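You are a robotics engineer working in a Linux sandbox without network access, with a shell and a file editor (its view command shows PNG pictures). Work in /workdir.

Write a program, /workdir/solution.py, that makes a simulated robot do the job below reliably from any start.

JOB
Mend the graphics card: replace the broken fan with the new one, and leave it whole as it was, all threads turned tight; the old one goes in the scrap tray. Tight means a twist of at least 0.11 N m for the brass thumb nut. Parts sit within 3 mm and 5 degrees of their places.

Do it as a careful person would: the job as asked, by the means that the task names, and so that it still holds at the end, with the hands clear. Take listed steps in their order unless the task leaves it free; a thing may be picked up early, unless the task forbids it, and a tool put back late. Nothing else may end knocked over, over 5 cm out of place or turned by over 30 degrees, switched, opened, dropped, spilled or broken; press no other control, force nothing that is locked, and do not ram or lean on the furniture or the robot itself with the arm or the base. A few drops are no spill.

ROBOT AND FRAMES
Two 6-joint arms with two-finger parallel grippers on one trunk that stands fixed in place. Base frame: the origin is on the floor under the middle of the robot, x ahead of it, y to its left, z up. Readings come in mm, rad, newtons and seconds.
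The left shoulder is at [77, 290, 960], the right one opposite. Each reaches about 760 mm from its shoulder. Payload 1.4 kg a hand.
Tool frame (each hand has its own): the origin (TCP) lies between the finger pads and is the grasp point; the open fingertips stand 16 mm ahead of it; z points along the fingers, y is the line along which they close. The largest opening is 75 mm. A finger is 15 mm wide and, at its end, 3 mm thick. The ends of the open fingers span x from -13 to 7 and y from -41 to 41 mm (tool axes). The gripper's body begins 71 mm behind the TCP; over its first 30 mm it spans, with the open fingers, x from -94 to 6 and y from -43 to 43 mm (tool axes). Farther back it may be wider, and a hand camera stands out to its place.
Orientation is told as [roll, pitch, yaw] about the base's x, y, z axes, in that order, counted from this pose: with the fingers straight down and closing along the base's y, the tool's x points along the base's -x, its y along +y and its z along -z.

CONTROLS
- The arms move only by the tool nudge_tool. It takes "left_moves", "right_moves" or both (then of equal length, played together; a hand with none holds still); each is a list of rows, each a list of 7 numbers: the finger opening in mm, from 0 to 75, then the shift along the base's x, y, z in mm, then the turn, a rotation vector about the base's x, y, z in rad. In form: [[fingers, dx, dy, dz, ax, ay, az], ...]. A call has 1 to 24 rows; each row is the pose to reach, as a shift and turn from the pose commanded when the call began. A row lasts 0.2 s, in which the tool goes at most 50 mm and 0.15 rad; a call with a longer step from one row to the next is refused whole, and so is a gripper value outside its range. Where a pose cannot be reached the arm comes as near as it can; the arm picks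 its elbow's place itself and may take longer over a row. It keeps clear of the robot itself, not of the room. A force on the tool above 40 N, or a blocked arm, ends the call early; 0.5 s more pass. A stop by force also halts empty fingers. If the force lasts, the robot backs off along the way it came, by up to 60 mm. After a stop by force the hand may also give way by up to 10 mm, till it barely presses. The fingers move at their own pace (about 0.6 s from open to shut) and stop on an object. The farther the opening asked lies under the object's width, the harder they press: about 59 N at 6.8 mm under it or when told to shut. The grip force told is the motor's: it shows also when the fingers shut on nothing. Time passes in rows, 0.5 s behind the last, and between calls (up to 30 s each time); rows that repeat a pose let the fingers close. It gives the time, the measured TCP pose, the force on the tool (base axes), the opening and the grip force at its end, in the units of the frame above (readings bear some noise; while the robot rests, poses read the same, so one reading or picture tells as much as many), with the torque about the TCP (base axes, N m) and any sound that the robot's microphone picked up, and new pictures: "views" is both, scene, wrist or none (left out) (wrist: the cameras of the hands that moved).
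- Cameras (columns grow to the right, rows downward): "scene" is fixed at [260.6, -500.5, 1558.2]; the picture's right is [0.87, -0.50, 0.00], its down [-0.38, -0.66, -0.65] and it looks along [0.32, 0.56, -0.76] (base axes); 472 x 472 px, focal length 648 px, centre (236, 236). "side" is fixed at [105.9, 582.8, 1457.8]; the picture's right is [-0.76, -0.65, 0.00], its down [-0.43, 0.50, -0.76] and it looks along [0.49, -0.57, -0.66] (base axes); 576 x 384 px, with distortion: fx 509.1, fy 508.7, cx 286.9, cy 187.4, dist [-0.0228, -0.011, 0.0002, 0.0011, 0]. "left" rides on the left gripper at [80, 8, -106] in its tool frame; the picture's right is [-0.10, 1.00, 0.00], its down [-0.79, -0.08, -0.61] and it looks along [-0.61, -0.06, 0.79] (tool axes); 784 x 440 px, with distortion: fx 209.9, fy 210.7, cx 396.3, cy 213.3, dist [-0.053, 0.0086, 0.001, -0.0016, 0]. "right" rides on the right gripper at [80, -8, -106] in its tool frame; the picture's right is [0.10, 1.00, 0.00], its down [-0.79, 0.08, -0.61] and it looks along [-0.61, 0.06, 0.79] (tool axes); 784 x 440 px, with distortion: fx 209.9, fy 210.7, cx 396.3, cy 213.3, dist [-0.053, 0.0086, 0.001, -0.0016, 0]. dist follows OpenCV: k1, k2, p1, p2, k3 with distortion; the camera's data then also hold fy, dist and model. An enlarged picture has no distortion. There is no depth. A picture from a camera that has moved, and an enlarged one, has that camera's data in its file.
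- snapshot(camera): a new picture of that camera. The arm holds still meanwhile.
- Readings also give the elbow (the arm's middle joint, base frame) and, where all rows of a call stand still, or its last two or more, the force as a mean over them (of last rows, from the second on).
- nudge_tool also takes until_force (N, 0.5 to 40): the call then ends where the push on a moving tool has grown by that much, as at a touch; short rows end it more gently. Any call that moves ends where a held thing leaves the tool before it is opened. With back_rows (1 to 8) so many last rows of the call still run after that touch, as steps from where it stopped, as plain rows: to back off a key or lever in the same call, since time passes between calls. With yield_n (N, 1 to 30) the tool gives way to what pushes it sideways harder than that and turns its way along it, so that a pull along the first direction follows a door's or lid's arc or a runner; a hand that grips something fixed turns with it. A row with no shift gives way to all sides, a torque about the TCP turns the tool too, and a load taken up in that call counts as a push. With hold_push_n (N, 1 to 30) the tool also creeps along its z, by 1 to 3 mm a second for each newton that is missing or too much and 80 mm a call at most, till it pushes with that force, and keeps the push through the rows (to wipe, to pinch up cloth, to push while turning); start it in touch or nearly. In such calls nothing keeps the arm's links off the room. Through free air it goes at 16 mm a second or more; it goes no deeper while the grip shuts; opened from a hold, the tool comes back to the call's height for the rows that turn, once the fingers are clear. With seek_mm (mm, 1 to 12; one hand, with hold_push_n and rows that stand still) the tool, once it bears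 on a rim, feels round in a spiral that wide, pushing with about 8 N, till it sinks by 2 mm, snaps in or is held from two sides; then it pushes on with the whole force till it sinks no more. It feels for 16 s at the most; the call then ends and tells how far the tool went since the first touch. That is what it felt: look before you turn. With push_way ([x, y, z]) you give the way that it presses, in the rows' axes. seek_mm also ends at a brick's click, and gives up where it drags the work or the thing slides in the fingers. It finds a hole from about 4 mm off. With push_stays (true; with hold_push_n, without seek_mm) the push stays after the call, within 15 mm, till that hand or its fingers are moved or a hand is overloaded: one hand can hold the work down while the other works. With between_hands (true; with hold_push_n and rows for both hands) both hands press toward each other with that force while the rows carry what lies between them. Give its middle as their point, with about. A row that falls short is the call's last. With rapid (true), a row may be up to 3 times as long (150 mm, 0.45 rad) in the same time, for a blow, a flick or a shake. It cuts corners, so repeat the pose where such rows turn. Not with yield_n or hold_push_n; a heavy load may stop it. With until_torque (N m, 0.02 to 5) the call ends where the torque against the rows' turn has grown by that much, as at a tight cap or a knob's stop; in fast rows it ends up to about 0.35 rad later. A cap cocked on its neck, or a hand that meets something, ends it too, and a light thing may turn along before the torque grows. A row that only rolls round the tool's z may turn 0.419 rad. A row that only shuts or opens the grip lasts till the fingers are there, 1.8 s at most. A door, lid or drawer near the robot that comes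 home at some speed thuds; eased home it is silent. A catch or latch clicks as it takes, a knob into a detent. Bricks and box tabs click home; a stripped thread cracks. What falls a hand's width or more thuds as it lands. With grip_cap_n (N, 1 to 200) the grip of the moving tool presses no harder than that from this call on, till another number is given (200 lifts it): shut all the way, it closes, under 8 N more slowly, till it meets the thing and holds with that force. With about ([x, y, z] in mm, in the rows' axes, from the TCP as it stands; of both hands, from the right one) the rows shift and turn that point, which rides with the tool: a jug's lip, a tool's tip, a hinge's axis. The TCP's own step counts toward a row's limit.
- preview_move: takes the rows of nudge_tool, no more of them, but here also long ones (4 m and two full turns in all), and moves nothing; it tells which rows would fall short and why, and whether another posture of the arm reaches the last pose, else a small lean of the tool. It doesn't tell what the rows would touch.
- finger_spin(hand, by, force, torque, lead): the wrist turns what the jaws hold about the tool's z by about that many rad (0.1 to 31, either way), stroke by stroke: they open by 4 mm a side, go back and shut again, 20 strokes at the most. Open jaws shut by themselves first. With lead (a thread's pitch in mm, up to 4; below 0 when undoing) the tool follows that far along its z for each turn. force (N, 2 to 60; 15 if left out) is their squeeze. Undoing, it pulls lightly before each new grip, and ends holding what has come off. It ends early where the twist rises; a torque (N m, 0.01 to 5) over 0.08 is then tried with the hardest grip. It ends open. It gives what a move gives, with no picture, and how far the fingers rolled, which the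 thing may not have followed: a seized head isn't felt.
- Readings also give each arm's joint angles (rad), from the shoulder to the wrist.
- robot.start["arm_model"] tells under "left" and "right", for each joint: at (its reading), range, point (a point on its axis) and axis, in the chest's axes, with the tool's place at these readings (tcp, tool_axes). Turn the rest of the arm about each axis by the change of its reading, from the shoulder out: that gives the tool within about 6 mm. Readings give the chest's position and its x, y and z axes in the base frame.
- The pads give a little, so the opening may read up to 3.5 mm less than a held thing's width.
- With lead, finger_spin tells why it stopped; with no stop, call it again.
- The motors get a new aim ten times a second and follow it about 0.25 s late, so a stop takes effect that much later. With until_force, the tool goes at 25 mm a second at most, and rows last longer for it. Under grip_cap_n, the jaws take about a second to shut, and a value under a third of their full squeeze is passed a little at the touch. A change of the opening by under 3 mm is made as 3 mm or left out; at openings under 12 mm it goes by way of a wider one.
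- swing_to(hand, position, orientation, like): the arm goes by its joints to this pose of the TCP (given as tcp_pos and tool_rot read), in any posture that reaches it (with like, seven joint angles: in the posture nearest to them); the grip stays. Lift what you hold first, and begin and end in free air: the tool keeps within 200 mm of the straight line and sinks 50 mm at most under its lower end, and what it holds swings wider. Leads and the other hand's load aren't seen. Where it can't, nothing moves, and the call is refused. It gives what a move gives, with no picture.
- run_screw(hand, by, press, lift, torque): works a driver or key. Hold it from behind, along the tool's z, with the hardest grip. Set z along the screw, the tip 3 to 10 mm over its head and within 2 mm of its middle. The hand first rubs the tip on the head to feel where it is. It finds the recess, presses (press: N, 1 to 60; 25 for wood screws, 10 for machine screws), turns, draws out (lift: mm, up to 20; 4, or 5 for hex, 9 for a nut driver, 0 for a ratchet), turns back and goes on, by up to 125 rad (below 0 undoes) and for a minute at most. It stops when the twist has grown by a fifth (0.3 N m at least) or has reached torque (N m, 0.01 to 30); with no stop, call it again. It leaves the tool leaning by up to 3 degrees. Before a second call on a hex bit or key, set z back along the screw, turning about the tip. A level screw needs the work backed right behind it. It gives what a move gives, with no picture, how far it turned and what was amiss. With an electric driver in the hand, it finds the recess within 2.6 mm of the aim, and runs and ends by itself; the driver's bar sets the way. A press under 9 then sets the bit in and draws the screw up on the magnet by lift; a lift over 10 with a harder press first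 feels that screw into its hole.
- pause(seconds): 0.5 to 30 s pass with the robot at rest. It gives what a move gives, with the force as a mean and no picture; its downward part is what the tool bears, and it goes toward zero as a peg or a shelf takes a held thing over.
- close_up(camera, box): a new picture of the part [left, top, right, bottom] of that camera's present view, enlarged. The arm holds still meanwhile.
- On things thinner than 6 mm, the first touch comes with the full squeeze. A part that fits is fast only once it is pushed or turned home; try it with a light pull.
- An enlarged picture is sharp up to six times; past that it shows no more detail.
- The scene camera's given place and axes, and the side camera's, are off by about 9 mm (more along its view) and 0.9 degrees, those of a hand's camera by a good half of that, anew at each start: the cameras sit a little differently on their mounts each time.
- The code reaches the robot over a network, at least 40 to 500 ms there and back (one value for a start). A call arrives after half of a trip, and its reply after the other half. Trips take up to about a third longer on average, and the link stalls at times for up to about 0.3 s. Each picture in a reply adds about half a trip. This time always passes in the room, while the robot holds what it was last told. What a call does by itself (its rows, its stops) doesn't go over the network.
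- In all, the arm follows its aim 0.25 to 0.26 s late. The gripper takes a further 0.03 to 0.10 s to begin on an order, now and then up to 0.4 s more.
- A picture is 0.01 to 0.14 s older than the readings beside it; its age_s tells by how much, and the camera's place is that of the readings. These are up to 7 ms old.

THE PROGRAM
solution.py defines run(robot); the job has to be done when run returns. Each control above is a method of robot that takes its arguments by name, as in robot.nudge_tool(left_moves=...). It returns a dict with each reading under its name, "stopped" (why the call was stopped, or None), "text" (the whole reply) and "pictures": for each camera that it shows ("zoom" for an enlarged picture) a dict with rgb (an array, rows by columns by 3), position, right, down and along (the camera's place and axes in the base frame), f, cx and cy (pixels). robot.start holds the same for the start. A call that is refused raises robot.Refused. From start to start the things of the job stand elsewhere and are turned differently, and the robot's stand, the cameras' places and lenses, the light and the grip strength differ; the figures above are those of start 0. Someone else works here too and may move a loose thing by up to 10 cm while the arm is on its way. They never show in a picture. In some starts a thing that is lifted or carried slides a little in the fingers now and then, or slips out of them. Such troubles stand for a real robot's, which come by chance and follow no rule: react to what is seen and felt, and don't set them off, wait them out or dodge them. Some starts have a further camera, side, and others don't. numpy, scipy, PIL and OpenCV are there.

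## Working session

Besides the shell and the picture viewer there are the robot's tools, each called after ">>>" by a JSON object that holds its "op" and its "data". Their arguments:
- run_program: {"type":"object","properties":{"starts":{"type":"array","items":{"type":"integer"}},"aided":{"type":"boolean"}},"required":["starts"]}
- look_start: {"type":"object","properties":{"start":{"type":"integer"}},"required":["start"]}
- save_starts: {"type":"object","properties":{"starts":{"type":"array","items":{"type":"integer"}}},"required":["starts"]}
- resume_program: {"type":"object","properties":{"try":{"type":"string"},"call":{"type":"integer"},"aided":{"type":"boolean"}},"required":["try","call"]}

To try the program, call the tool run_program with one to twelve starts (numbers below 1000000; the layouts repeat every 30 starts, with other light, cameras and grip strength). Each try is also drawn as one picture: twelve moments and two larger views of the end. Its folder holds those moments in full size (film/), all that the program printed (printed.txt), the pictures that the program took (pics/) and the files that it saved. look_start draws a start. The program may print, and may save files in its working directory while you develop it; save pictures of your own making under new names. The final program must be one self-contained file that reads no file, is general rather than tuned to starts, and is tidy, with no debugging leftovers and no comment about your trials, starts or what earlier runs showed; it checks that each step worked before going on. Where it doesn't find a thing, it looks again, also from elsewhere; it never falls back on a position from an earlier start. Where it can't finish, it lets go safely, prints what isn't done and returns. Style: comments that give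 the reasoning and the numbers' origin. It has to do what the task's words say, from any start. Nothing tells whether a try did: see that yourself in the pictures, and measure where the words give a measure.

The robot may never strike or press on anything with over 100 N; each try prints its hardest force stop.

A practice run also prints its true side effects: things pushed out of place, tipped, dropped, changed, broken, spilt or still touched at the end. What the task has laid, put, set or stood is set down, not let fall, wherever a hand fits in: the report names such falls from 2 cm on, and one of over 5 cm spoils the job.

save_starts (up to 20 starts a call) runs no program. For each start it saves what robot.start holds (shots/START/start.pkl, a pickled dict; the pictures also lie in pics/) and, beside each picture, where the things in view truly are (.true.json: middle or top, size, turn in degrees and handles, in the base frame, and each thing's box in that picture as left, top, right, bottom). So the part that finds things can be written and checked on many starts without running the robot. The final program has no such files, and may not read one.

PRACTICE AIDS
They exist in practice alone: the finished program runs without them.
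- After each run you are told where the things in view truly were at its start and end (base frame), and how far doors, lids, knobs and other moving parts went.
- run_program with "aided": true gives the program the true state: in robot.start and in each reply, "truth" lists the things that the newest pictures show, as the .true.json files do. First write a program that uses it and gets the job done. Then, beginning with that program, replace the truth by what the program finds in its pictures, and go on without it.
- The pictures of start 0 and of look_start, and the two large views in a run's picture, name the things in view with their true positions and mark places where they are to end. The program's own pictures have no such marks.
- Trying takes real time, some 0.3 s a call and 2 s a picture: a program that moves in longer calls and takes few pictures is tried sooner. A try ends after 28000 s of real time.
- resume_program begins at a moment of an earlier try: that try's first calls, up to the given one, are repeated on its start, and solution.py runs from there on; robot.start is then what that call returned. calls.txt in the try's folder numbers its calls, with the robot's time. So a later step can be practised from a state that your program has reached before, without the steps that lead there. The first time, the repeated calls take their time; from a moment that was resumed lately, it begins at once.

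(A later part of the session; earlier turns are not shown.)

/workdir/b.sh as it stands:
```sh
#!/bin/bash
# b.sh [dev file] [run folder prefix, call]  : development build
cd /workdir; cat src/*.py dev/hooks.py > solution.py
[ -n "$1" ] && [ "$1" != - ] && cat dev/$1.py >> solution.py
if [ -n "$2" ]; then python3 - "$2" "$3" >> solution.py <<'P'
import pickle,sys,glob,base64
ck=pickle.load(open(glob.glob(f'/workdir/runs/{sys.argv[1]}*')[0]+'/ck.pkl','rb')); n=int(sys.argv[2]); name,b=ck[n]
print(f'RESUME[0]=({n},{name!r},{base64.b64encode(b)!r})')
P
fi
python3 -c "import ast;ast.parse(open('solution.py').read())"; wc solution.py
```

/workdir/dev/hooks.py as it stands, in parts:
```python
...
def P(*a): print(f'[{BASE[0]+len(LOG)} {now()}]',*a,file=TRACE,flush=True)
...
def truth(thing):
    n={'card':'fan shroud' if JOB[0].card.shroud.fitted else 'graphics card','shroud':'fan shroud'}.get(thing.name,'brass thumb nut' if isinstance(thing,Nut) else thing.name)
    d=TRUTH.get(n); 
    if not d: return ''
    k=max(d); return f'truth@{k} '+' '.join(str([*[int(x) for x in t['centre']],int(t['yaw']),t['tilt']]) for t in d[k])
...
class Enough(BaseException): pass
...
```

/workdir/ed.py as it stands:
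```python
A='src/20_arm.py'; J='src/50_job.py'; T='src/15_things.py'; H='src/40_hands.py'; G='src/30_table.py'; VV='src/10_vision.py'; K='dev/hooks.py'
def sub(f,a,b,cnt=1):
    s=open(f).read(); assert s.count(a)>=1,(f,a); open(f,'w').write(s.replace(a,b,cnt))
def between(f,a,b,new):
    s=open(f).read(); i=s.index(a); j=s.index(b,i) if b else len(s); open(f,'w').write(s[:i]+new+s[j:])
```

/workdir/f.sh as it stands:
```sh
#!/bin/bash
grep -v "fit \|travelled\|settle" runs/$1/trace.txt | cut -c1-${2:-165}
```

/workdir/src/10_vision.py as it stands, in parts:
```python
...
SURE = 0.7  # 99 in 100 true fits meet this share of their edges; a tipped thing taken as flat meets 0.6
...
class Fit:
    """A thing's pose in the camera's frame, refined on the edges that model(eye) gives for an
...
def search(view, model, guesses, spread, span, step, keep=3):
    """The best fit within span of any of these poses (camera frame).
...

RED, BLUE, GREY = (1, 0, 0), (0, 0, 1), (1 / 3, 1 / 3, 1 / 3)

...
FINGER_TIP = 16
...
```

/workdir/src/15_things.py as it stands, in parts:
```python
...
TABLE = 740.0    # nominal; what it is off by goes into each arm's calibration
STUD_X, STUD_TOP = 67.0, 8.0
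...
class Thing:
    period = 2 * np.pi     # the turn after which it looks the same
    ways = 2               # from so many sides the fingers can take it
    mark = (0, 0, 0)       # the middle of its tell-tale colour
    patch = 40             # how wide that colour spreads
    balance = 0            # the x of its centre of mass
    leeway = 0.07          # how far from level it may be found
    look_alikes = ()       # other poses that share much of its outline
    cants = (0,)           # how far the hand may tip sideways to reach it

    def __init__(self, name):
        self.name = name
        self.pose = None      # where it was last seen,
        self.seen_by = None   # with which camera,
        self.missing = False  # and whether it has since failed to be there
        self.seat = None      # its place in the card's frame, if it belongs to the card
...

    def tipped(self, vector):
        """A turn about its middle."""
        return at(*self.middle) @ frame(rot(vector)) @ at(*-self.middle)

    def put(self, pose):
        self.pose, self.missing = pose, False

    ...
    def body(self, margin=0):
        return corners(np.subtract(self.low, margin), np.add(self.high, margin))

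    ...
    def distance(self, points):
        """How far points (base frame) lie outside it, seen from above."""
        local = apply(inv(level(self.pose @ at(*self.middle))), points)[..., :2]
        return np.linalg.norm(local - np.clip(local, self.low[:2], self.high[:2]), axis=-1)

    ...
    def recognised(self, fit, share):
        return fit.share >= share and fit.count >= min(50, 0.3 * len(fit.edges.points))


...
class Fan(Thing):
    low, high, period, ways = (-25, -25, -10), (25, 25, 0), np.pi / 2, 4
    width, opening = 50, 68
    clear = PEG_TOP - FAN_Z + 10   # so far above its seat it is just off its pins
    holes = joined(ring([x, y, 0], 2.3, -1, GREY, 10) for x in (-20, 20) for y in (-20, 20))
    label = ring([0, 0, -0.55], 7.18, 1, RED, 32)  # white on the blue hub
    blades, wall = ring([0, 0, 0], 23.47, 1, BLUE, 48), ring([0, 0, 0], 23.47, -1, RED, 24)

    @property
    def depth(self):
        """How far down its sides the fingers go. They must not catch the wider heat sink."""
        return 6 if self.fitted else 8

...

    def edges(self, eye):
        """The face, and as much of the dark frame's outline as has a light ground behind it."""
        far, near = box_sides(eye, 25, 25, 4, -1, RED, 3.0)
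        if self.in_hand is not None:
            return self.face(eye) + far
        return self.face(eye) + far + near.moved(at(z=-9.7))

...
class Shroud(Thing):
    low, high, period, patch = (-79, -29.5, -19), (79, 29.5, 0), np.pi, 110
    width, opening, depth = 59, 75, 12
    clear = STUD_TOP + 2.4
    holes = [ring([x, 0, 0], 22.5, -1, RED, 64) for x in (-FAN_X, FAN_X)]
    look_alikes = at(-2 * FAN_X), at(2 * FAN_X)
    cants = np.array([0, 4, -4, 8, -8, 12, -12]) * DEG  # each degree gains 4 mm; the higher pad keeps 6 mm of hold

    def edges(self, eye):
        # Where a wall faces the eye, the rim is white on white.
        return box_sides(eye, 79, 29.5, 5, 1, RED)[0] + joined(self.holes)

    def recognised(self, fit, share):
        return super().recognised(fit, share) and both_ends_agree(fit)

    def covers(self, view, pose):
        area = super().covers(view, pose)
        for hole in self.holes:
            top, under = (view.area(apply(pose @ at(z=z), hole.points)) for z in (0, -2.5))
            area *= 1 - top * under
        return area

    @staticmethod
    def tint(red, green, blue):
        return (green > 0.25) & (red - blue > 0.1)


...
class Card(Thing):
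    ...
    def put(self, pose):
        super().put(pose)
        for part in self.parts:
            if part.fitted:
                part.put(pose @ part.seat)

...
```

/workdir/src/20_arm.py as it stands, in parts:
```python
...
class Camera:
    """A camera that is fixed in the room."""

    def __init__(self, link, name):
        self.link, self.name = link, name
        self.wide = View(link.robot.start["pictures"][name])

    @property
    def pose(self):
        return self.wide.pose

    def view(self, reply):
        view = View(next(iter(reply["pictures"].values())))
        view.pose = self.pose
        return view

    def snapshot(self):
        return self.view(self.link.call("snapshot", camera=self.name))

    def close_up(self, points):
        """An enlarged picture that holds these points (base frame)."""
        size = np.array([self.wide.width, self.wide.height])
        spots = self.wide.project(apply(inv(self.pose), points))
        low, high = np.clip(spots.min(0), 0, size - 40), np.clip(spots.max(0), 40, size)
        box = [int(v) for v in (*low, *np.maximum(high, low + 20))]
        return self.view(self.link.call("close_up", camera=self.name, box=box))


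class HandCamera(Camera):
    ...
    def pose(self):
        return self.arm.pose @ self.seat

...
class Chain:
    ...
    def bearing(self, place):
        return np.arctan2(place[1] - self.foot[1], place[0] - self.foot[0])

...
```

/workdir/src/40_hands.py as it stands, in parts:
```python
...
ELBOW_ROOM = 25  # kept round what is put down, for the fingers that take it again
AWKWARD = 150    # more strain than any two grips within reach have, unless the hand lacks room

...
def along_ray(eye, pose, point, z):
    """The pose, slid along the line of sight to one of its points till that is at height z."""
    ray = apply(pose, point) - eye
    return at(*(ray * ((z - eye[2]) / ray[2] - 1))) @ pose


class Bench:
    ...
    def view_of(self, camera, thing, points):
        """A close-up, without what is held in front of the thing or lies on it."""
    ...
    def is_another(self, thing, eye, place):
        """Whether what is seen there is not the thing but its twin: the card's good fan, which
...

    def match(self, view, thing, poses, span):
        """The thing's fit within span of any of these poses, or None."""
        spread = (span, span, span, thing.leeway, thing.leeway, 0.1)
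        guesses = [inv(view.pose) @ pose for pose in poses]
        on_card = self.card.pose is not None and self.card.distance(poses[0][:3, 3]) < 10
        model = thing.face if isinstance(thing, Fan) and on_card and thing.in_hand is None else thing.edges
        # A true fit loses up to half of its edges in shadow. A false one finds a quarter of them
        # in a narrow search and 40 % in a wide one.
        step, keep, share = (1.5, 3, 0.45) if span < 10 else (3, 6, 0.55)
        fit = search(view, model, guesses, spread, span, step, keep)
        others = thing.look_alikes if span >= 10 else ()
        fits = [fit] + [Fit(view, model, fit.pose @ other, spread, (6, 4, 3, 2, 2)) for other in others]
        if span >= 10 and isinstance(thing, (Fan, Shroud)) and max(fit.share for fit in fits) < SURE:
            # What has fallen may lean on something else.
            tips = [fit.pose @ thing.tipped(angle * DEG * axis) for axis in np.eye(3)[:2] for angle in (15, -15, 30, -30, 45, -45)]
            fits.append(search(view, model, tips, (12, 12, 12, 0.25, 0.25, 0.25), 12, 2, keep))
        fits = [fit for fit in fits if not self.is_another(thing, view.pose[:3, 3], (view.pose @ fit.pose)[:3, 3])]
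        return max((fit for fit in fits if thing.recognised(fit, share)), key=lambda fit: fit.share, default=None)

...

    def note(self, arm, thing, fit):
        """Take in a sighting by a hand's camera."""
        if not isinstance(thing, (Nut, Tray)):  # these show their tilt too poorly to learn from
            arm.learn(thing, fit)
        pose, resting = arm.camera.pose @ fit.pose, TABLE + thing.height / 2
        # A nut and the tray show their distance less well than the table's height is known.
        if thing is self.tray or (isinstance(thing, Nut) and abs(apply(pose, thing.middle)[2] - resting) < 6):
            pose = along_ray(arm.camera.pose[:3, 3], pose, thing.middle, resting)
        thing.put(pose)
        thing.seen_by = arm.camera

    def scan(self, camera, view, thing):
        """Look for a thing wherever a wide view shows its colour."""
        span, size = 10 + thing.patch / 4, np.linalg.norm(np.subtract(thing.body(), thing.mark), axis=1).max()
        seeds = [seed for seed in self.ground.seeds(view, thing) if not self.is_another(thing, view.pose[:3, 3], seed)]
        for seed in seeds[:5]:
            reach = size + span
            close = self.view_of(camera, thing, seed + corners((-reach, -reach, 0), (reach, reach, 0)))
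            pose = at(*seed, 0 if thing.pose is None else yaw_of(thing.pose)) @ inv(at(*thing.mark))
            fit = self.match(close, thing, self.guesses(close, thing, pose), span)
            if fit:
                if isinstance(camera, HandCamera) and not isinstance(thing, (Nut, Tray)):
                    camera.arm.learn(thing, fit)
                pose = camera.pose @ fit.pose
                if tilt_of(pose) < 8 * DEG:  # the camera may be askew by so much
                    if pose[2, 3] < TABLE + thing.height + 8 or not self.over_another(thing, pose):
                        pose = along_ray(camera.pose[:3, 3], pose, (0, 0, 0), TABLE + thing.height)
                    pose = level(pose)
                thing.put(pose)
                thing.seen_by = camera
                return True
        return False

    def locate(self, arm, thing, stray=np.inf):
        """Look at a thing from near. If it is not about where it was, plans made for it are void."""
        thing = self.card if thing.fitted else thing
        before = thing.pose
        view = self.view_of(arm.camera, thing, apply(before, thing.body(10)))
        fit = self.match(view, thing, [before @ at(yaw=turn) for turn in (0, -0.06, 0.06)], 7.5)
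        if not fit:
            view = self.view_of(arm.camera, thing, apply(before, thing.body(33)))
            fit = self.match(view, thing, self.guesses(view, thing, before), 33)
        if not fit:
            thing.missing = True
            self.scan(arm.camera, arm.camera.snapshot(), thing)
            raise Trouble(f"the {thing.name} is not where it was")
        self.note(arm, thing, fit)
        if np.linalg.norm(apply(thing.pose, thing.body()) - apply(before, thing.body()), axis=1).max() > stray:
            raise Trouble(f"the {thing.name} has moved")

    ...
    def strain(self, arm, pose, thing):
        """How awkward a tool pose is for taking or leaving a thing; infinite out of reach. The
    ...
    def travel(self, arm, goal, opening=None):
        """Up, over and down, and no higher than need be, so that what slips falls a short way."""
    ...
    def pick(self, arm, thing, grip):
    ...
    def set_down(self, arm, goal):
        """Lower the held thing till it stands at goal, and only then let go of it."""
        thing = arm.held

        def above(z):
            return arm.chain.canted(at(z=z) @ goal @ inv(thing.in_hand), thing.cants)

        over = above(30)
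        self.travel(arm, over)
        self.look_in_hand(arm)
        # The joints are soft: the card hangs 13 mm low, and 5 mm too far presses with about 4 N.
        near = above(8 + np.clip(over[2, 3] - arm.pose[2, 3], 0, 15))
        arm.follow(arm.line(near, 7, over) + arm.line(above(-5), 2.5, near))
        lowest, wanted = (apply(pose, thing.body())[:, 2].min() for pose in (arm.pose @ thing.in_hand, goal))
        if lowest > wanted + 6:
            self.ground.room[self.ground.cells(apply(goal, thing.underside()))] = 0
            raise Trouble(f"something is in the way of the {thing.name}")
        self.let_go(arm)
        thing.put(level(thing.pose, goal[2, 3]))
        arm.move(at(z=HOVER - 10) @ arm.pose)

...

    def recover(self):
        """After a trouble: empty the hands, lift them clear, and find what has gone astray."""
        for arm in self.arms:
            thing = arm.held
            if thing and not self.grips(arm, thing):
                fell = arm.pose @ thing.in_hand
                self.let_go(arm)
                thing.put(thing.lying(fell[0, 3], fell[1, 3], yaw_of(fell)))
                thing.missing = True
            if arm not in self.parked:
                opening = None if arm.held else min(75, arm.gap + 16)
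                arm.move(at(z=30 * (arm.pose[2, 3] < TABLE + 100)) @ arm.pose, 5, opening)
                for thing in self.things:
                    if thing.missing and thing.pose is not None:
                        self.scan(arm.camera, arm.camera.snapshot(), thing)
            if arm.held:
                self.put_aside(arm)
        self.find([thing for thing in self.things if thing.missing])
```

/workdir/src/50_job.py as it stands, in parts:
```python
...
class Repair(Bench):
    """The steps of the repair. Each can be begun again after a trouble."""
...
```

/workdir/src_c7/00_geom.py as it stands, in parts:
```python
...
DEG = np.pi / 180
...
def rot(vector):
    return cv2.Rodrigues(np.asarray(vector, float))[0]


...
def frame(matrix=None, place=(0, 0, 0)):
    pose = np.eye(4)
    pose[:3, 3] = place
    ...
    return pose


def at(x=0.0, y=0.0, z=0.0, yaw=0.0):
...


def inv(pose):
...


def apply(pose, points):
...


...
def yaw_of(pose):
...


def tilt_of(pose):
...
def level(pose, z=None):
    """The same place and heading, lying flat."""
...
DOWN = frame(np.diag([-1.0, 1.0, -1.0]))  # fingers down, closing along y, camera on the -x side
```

View /workdir/m.png

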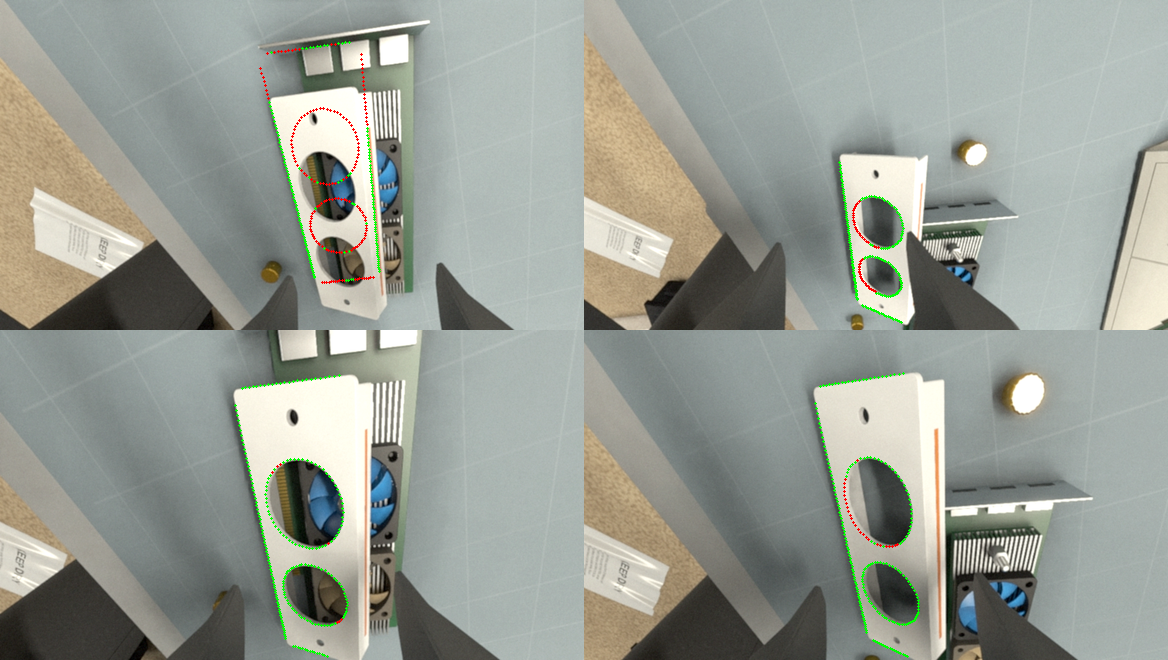

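```bash
cd /workdir && cat > t.py <<'E'
exec(open('ed.py').read())
between(H,'''    def match(self''','''    def note(self''','''    def match(self, view, thing, poses, span, leeway=None):
        """The thing's fit within span of any of these poses, or None."""
        leeway = leeway or thing.leeway
        spread = (span, span, span, leeway, leeway, max(leeway, 0.1))
        guesses = [inv(view.pose) @ pose for pose in poses]
        on_card = self.card.pose is not None and self.card.distance(poses[0][:3, 3]) < 10
        model = thing.face if isinstance(thing, Fan) and on_card and thing.in_hand is None else thing.edges
        # A true fit loses up to half of its edges in shadow. A false one finds a quarter of them
        # in a narrow search and 40 % in a wide one.
        step, keep, share = (1.5, 3, 0.45) if span < 10 else (3, 6, 0.55)
        fit = search(view, model, guesses, spread, span, step, keep)
        others = thing.look_alikes if span >= 10 else ()
        fits = [fit] + [Fit(view, model, fit.pose @ other, spread, (6, 4, 3, 2, 2)) for other in others]
        fits = [fit for fit in fits if not self.is_another(thing, view.pose[:3, 3], (view.pose @ fit.pose)[:3, 3])]
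        return best_fit(fit for fit in fits if thing.recognised(fit, share))

    def match_anyhow(self, view, thing, pose, span):
        """The thing's fit near this place, whichever way it is turned or tipped. It is also tried
        at other heights on the same line of sight: the arm may be off, or it may lie on another."""
        count = max(1, round(thing.period / (10 * DEG)))
        turns = thing.period * (np.arange(count) - count // 2) / count
        mark, z = at(*thing.mark), apply(pose, thing.mark)[2]

        def guesses(lifts):
            return [along_ray(view.pose[:3, 3], level(pose) @ mark @ at(yaw=turn) @ inv(mark), thing.mark, z + lift)
                    for turn in turns for lift in lifts]

        fit = self.match(view, thing, guesses((0, 16, 32, -16)), span, thing.level_within)
        if thing.tips and not (fit and fit.share > SURE):
            tipped = [guess @ thing.tipped(tip) for guess in guesses((0, 24)) for tip in thing.tips]
            other = self.match(view, thing, tipped, span, 0.25)
            if other and other.share > 0.65:  # with more freedom, false fits also meet more edges
                return best_fit([fit, other])
        return fit

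''')
sub(H,'self.match(close, thing, self.guesses(close, thing, pose), span)','self.match_anyhow(close, thing, pose, span)')
sub(H,'''        if not fit:
            view = self.view_of(arm.camera, thing, apply(before, thing.body(33)))
            fit = self.match(view, thing, self.guesses(view, thing, before), 33)
''','''        if not fit or (fit.share < SURE and isinstance(thing, (Fan, Shroud))):
            view = self.view_of(arm.camera, thing, apply(before, thing.body(33)))
            fit = best_fit([fit, self.match_anyhow(view, thing, before, 33)])
''')
sub(VV,'''RED, BLUE''','''def best_fit(fits):
    return max((fit for fit in fits if fit), key=lambda fit: fit.share, default=None)


RED, BLUE''')
sub(T,'''    leeway = 0.07          # how far from level it may be found
''','''    level_within = 0.07    # how far from level it may be found, unless it has fallen
    tips = ()              # turns (rotation vectors) in which it may lie after a fall
''')
sub(T,'''    def tipped(self''','''    @property
    def leeway(self):
        """How far its tilt may differ from the last one seen."""
        return self.level_within if self.pose is None or abs(self.pose[2, 2]) > 0.9 else 0.1

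    def tipped(self''')
between(T,'''    @property
    def leeway(self):
        """Standing''','''    def edges(self, eye):
        """Its outline: bright''','')
sub(T,'''    clear = STUD_TOP
''','''    clear, level_within = STUD_TOP, 0.003
    tips = [rot([0, 0, k * 15 * DEG])[0] * np.pi / 2 for k in range(12)]
''')
sub(T,'''    width, opening = 50, 68
''','''    width, opening = 50, 68
    tips = [angle * DEG * axis for axis in np.eye(3)[:2] for angle in (15, -15, 30, -30, 45, -45)]
''')
sub(T,'''    width, opening, depth = 59, 75, 12
''','''    width, opening, depth = 59, 75, 12
    tips = Fan.tips[:8]  # it is too long to tip far lengthwise
''')
sub(H,'''    def recover(self):''','''    def quarter_turn(self, nut):
        """Raise the top of a fallen nut: take it with the hand leaning one way, and put it down
        with the hand leaning the other way. It tips the rest of the quarter by itself."""
        def tool(place, heading, lean):
            return at(*place, heading) @ frame(rot([0, -lean, 0])) @ at(z=FINGER_TIP - 2) @ DOWN

        middle, axis = apply(nut.pose, nut.middle), nut.pose[:3, 2]
        ways = 2 if abs(axis[2]) < 0.7 else nut.ways
        choices = [(arm, np.arctan2(axis[1], axis[0]) + 2 * np.pi * way / ways, SWING * (-1) ** (way + 1))
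                   for arm in self.arms for way in range(ways)]
        arm, heading, lean = min(choices, key=lambda c: self.strain(c[0], tool(middle, *c[1:]), nut))
        self.pick(arm, nut, inv(nut.pose) @ tool(middle, heading, lean))
        spots = itertools.islice(self.spots(nut, middle, np.arange(8) * 45 * DEG, 2 * ELBOW_ROOM), 300)
        ends = [tool((*spot[:2, 3], TABLE + 9.5), yaw_of(spot), -lean) for spot in spots]
        end = min(ends, key=lambda end: self.strain(arm, end, nut) + 0.2 * np.linalg.norm(end[:3, 3] - middle))
        self.set_down(arm, end @ nut.in_hand)
        return arm

    def recover(self):''')
sub(H,'''AWKWARD = 150 ''','''SWING = 35 * DEG  # the hand leans so far either way with its body and its camera 20 mm above the table
AWKWARD = 150 ''')
sub(H,'''        thing.put(level(thing.pose, goal[2, 3]))
''','''        if tilt_of(goal) < 8 * DEG:
            thing.put(level(thing.pose, goal[2, 3]))
''')
open('dev/n1.py','w').write('''
def exp(self):
    nut=self.card.nuts[0]
    for k in range(4):
        a0=nut.pose[:3,2].copy()
        arm=self.quarter_turn(nut)
        ax=nut.pose[:3,2]; want=np.array([0,0,np.sign(ax[2])]) if abs(ax[2])>.7 else ax*[1,1,0]/np.linalg.norm(ax[:2])
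        mid=apply(nut.pose,nut.middle); R=rot(np.cross(ax,want)/max(1e-6,np.linalg.norm(np.cross(ax,want)))*np.arccos(np.clip(ax@want,-1,1)))@nut.pose[:3,:3]
        nut.put(frame(R,(*mid[:2],748))@at(*-nut.middle)); P('TURNED',k,a0,ax,mid)
        for roll in (-1.4,-.7,0,.7,1.4):
            self.travel(arm,at(*mid[:2],800,arm.chain.bearing(mid)+roll)@DOWN,40)
            v=self.view_of(arm.camera,nut,apply(nut.pose,nut.body(10)))
            f=self.match(v,nut,[nut.pose],7.5)
            if f: self.note(arm,nut,f)
            P('VIEW',k,roll,f and f.share,nut.pose[:3,2],truth(nut))
        if k==1: pass
    raise Enough()
Repair.steps=lambda self:[('take off the thumb nut by the bracket',lambda:exp(self))]
''')
E
python3 t.py; ./b.sh n1 027_start82 89
```

```text
  1998  12337 196109 solution.py
```

>>> {"op": "resume_program", "data": {"try": "runs/027_start82", "call": 89, "aided": true}}

```text
start 82: the program ran to its end; ended at 312 s after 52 calls; force stops 0; side effects: none; picture: runs/028_start82/film.png
truly, at the start (base frame, mm): graphics card middle [375.0, 164.0, 760.0], turned -59.0 degrees; blue fan middle [367.0, 182.0, 764.0], turned -59.0 degrees; new fan middle [414.0, 9.0, 745.0], turned 32.0 degrees; fan shroud middle [382.0, 158.0, 763.0], turned -59.0 degrees; brass thumb nut middle [348.0, 215.0, 780.0], turned -59.0 degrees; brass thumb nut middle [416.0, 100.0, 780.0], turned -59.0 degrees; broken fan middle [396.0, 134.0, 764.0], turned -59.0 degrees; scrap tray top [539.0, 108.0, 744.0], turned -2.0 degrees; scrap tray middle [539.0, 108.0, 753.0], turned -2.0 degrees; leaflet middle [730.0, 140.0, 873.0], turned -91.0 degrees
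truly, at the end (base frame, mm): graphics card middle [374.0, 162.0, 760.0], turned -60.0 degrees; blue fan middle [367.0, 181.0, 764.0], turned -60.0 degrees; new fan middle [414.0, 9.0, 745.0], turned 32.0 degrees; fan shroud middle [381.0, 156.0, 763.0], turned -60.0 degrees; brass thumb nut middle [347.0, 214.0, 780.0], turned -60.0 degrees; brass thumb nut middle [318.0, 37.0, 748.0], turned -4.0 degrees; broken fan middle [395.0, 132.0, 764.0], turned -60.0 degrees; scrap tray top [539.0, 108.0, 744.0], turned -2.0 degrees; scrap tray middle [539.0, 108.0, 753.0], turned -2.0 degrees
Trying to take off the thumb nut by the bracket: something is in the way of the thumb nut at the card's end.
Trying to take off the thumb nut by the bracket: the left arm stopped: left hand out of reach, approached as far as the arm can.
Trying to take off the thumb nut by the bracket: the left arm stopped: left hand out of reach, approached as far as the arm can.
Trying to take off the thumb nut by the bracket: the left arm stopped: left hand out of reach, approached as far as the arm can.
Trying to take off the thumb nut by the bracket: the left arm cannot reach [330.  39. 850.].
Trying to take off the thumb nut by the bracket: the left arm cannot reach [330.  39. 850.].
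Trying to take off the thumb nut by the bracket: the left arm cannot reach [330.  39. 850.].
Trying to take off the thumb nut by the bracket: the left arm cannot reach [330.  39. 850.].
Not done: take off the thumb nut by the bracket
calls 52 sim 311.9 real 83
```

```bash
cd /workdir; ./f.sh 028_start82 220 | tail -80; cat dev/n1.py
```

```text
[89 []] CHECKPOINT take off the thumb nut by the bracket
[89 []]   pick left thumb nut at the card's end lean 35 roll -0.1 stretch 0.456 strain 35
[91 216.9]    saw thumb nut at the card's end [ 340.4   68.6  756.  -149.7    0.1]  truth@91 [347, 214, 780, -60, 0] [322, 74, 748, -23, 0]
[93 219.2]    saw thumb nut at the card's end [ 338.8   70.6  756.  -148.3    0.2]  truth@93 [347, 214, 780, -60, 0] [322, 74, 748, -23, 0]
[95 221.6]    saw thumb nut at the card's end [ 336.5   72.3  756.  -148.4    0.2]  truth@95 [347, 214, 780, -60, 0] [322, 74, 748, -23, 0]
[98 227.3]   picked [ 335.1   73.5  777.1 -148.4    0.7] F [0.0, 0.8, -4.1] T [-0.07, -0.06, -0.02] gap 14.5 lead [-0.  -1.3 -0.9  0.8  0.  -0. ]
[98 227.3]   set_down left thumb nut at the card's end [324.8  62.3 752.9 174.6  69.8]
[102 238.0] TROUBLE something is in the way of the thumb nut at the card's end
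[103 240.5]   set_down left thumb nut at the card's end [ 325.    55.   756.  -155.3    0. ]
[107 250.8]   let_go [ 326.4   52.3  756.  -155.7    0.8] F [-2.2, 2.9, 9.9] T [0.03, 0.01, 0.07] gap 14.5 lead [ 0.3  1.9  0.6 -0.9 -0.2 -0.5]
[109 254.6]   pick left thumb nut at the card's end lean 35 roll -0.04 stretch 0.456 strain 35
[111 257.5]    saw thumb nut at the card's end [ 328.7   49.4  756.  -155.6    0.1]  truth@111 [347, 214, 780, -60, 0] [312, 53, 748, -31, 0]
[113 259.7]    saw thumb nut at the card's end [ 327.6   50.3  756.  -153.5    0.1]  truth@113 [347, 214, 780, -60, 0] [312, 53, 748, -31, 0]
[116 263.2]    saw thumb nut at the card's end [ 327.4   50.6  756.  -151.3    0.1]  truth@116 [347, 214, 780, -60, 0] [312, 53, 748, -31, 0]
[121 270.9]   picked [ 326.4   51.5  778.6 -151.3    0.4] F [-0.6, -0.1, -4.0] T [-0.08, -0.02, 0.0] gap 14.5 lead [ 0.1 -1.  -1.   0.8 -0.   0.1]
[121 270.9]   set_down left thumb nut at the card's end [324.4  46.3 750.7 172.7  69.7]
[123 278.3]    reply None ['left hand out of reach, approached as far as the arm can: row 5 (row 5: joint 4 at its end (1 is at the shoulder); short by 2.0 mm and 0.052 rad)']
[124 279.2] TROUBLE the left arm stopped: left hand out of reach, approached as far as the arm can
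[125 280.5]    reply None ['left hand out of reach, approached as far as the arm can: row 3 (row 3: joint 4 at its end (1 is at the shoulder); short by 5.0 mm and 0.0 rad)']
[127 282.7]    reply None ['left hand out of reach, approached as far as the arm can: row 3 (row 3: joint 4 at its end (1 is at the shoulder); short by 6.0 mm and 0.0 rad)']
[136 299.0]   let_go [331.8  34.2 759.7 172.2  62.7] F [-3.5, 4.2, 5.8] T [-0.1, 0.02, -0.01] gap 14.5 lead [ 0.1  2.1  0.4 -1.6  0.3  0.3]

def exp(self):
    nut=self.card.nuts[0]
    for k in range(4):
        a0=nut.pose[:3,2].copy()
        arm=self.quarter_turn(nut)
        ax=nut.pose[:3,2]; want=np.array([0,0,np.sign(ax[2])]) if abs(ax[2])>.7 else ax*[1,1,0]/np.linalg.norm(ax[:2])
        mid=apply(nut.pose,nut.middle); R=rot(np.cross(ax,want)/max(1e-6,np.linalg.norm(np.cross(ax,want)))*np.arccos(np.clip(ax@want,-1,1)))@nut.pose[:3,:3]
        nut.put(frame(R,(*mid[:2],748))@at(*-nut.middle)); P('TURNED',k,a0,ax,mid)
        for roll in (-1.4,-.7,0,.7,1.4):
            self.travel(arm,at(*mid[:2],800,arm.chain.bearing(mid)+roll)@DOWN,40)
            v=self.view_of(arm.camera,nut,apply(nut.pose,nut.body(10)))
            f=self.match(v,nut,[nut.pose],7.5)
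            if f: self.note(arm,nut,f)
            P('VIEW',k,roll,f and f.share,nut.pose[:3,2],truth(nut))
        if k==1: pass
    raise Enough()
Repair.steps=lambda self:[('take off the thumb nut by the bracket',lambda:exp(self))]
```

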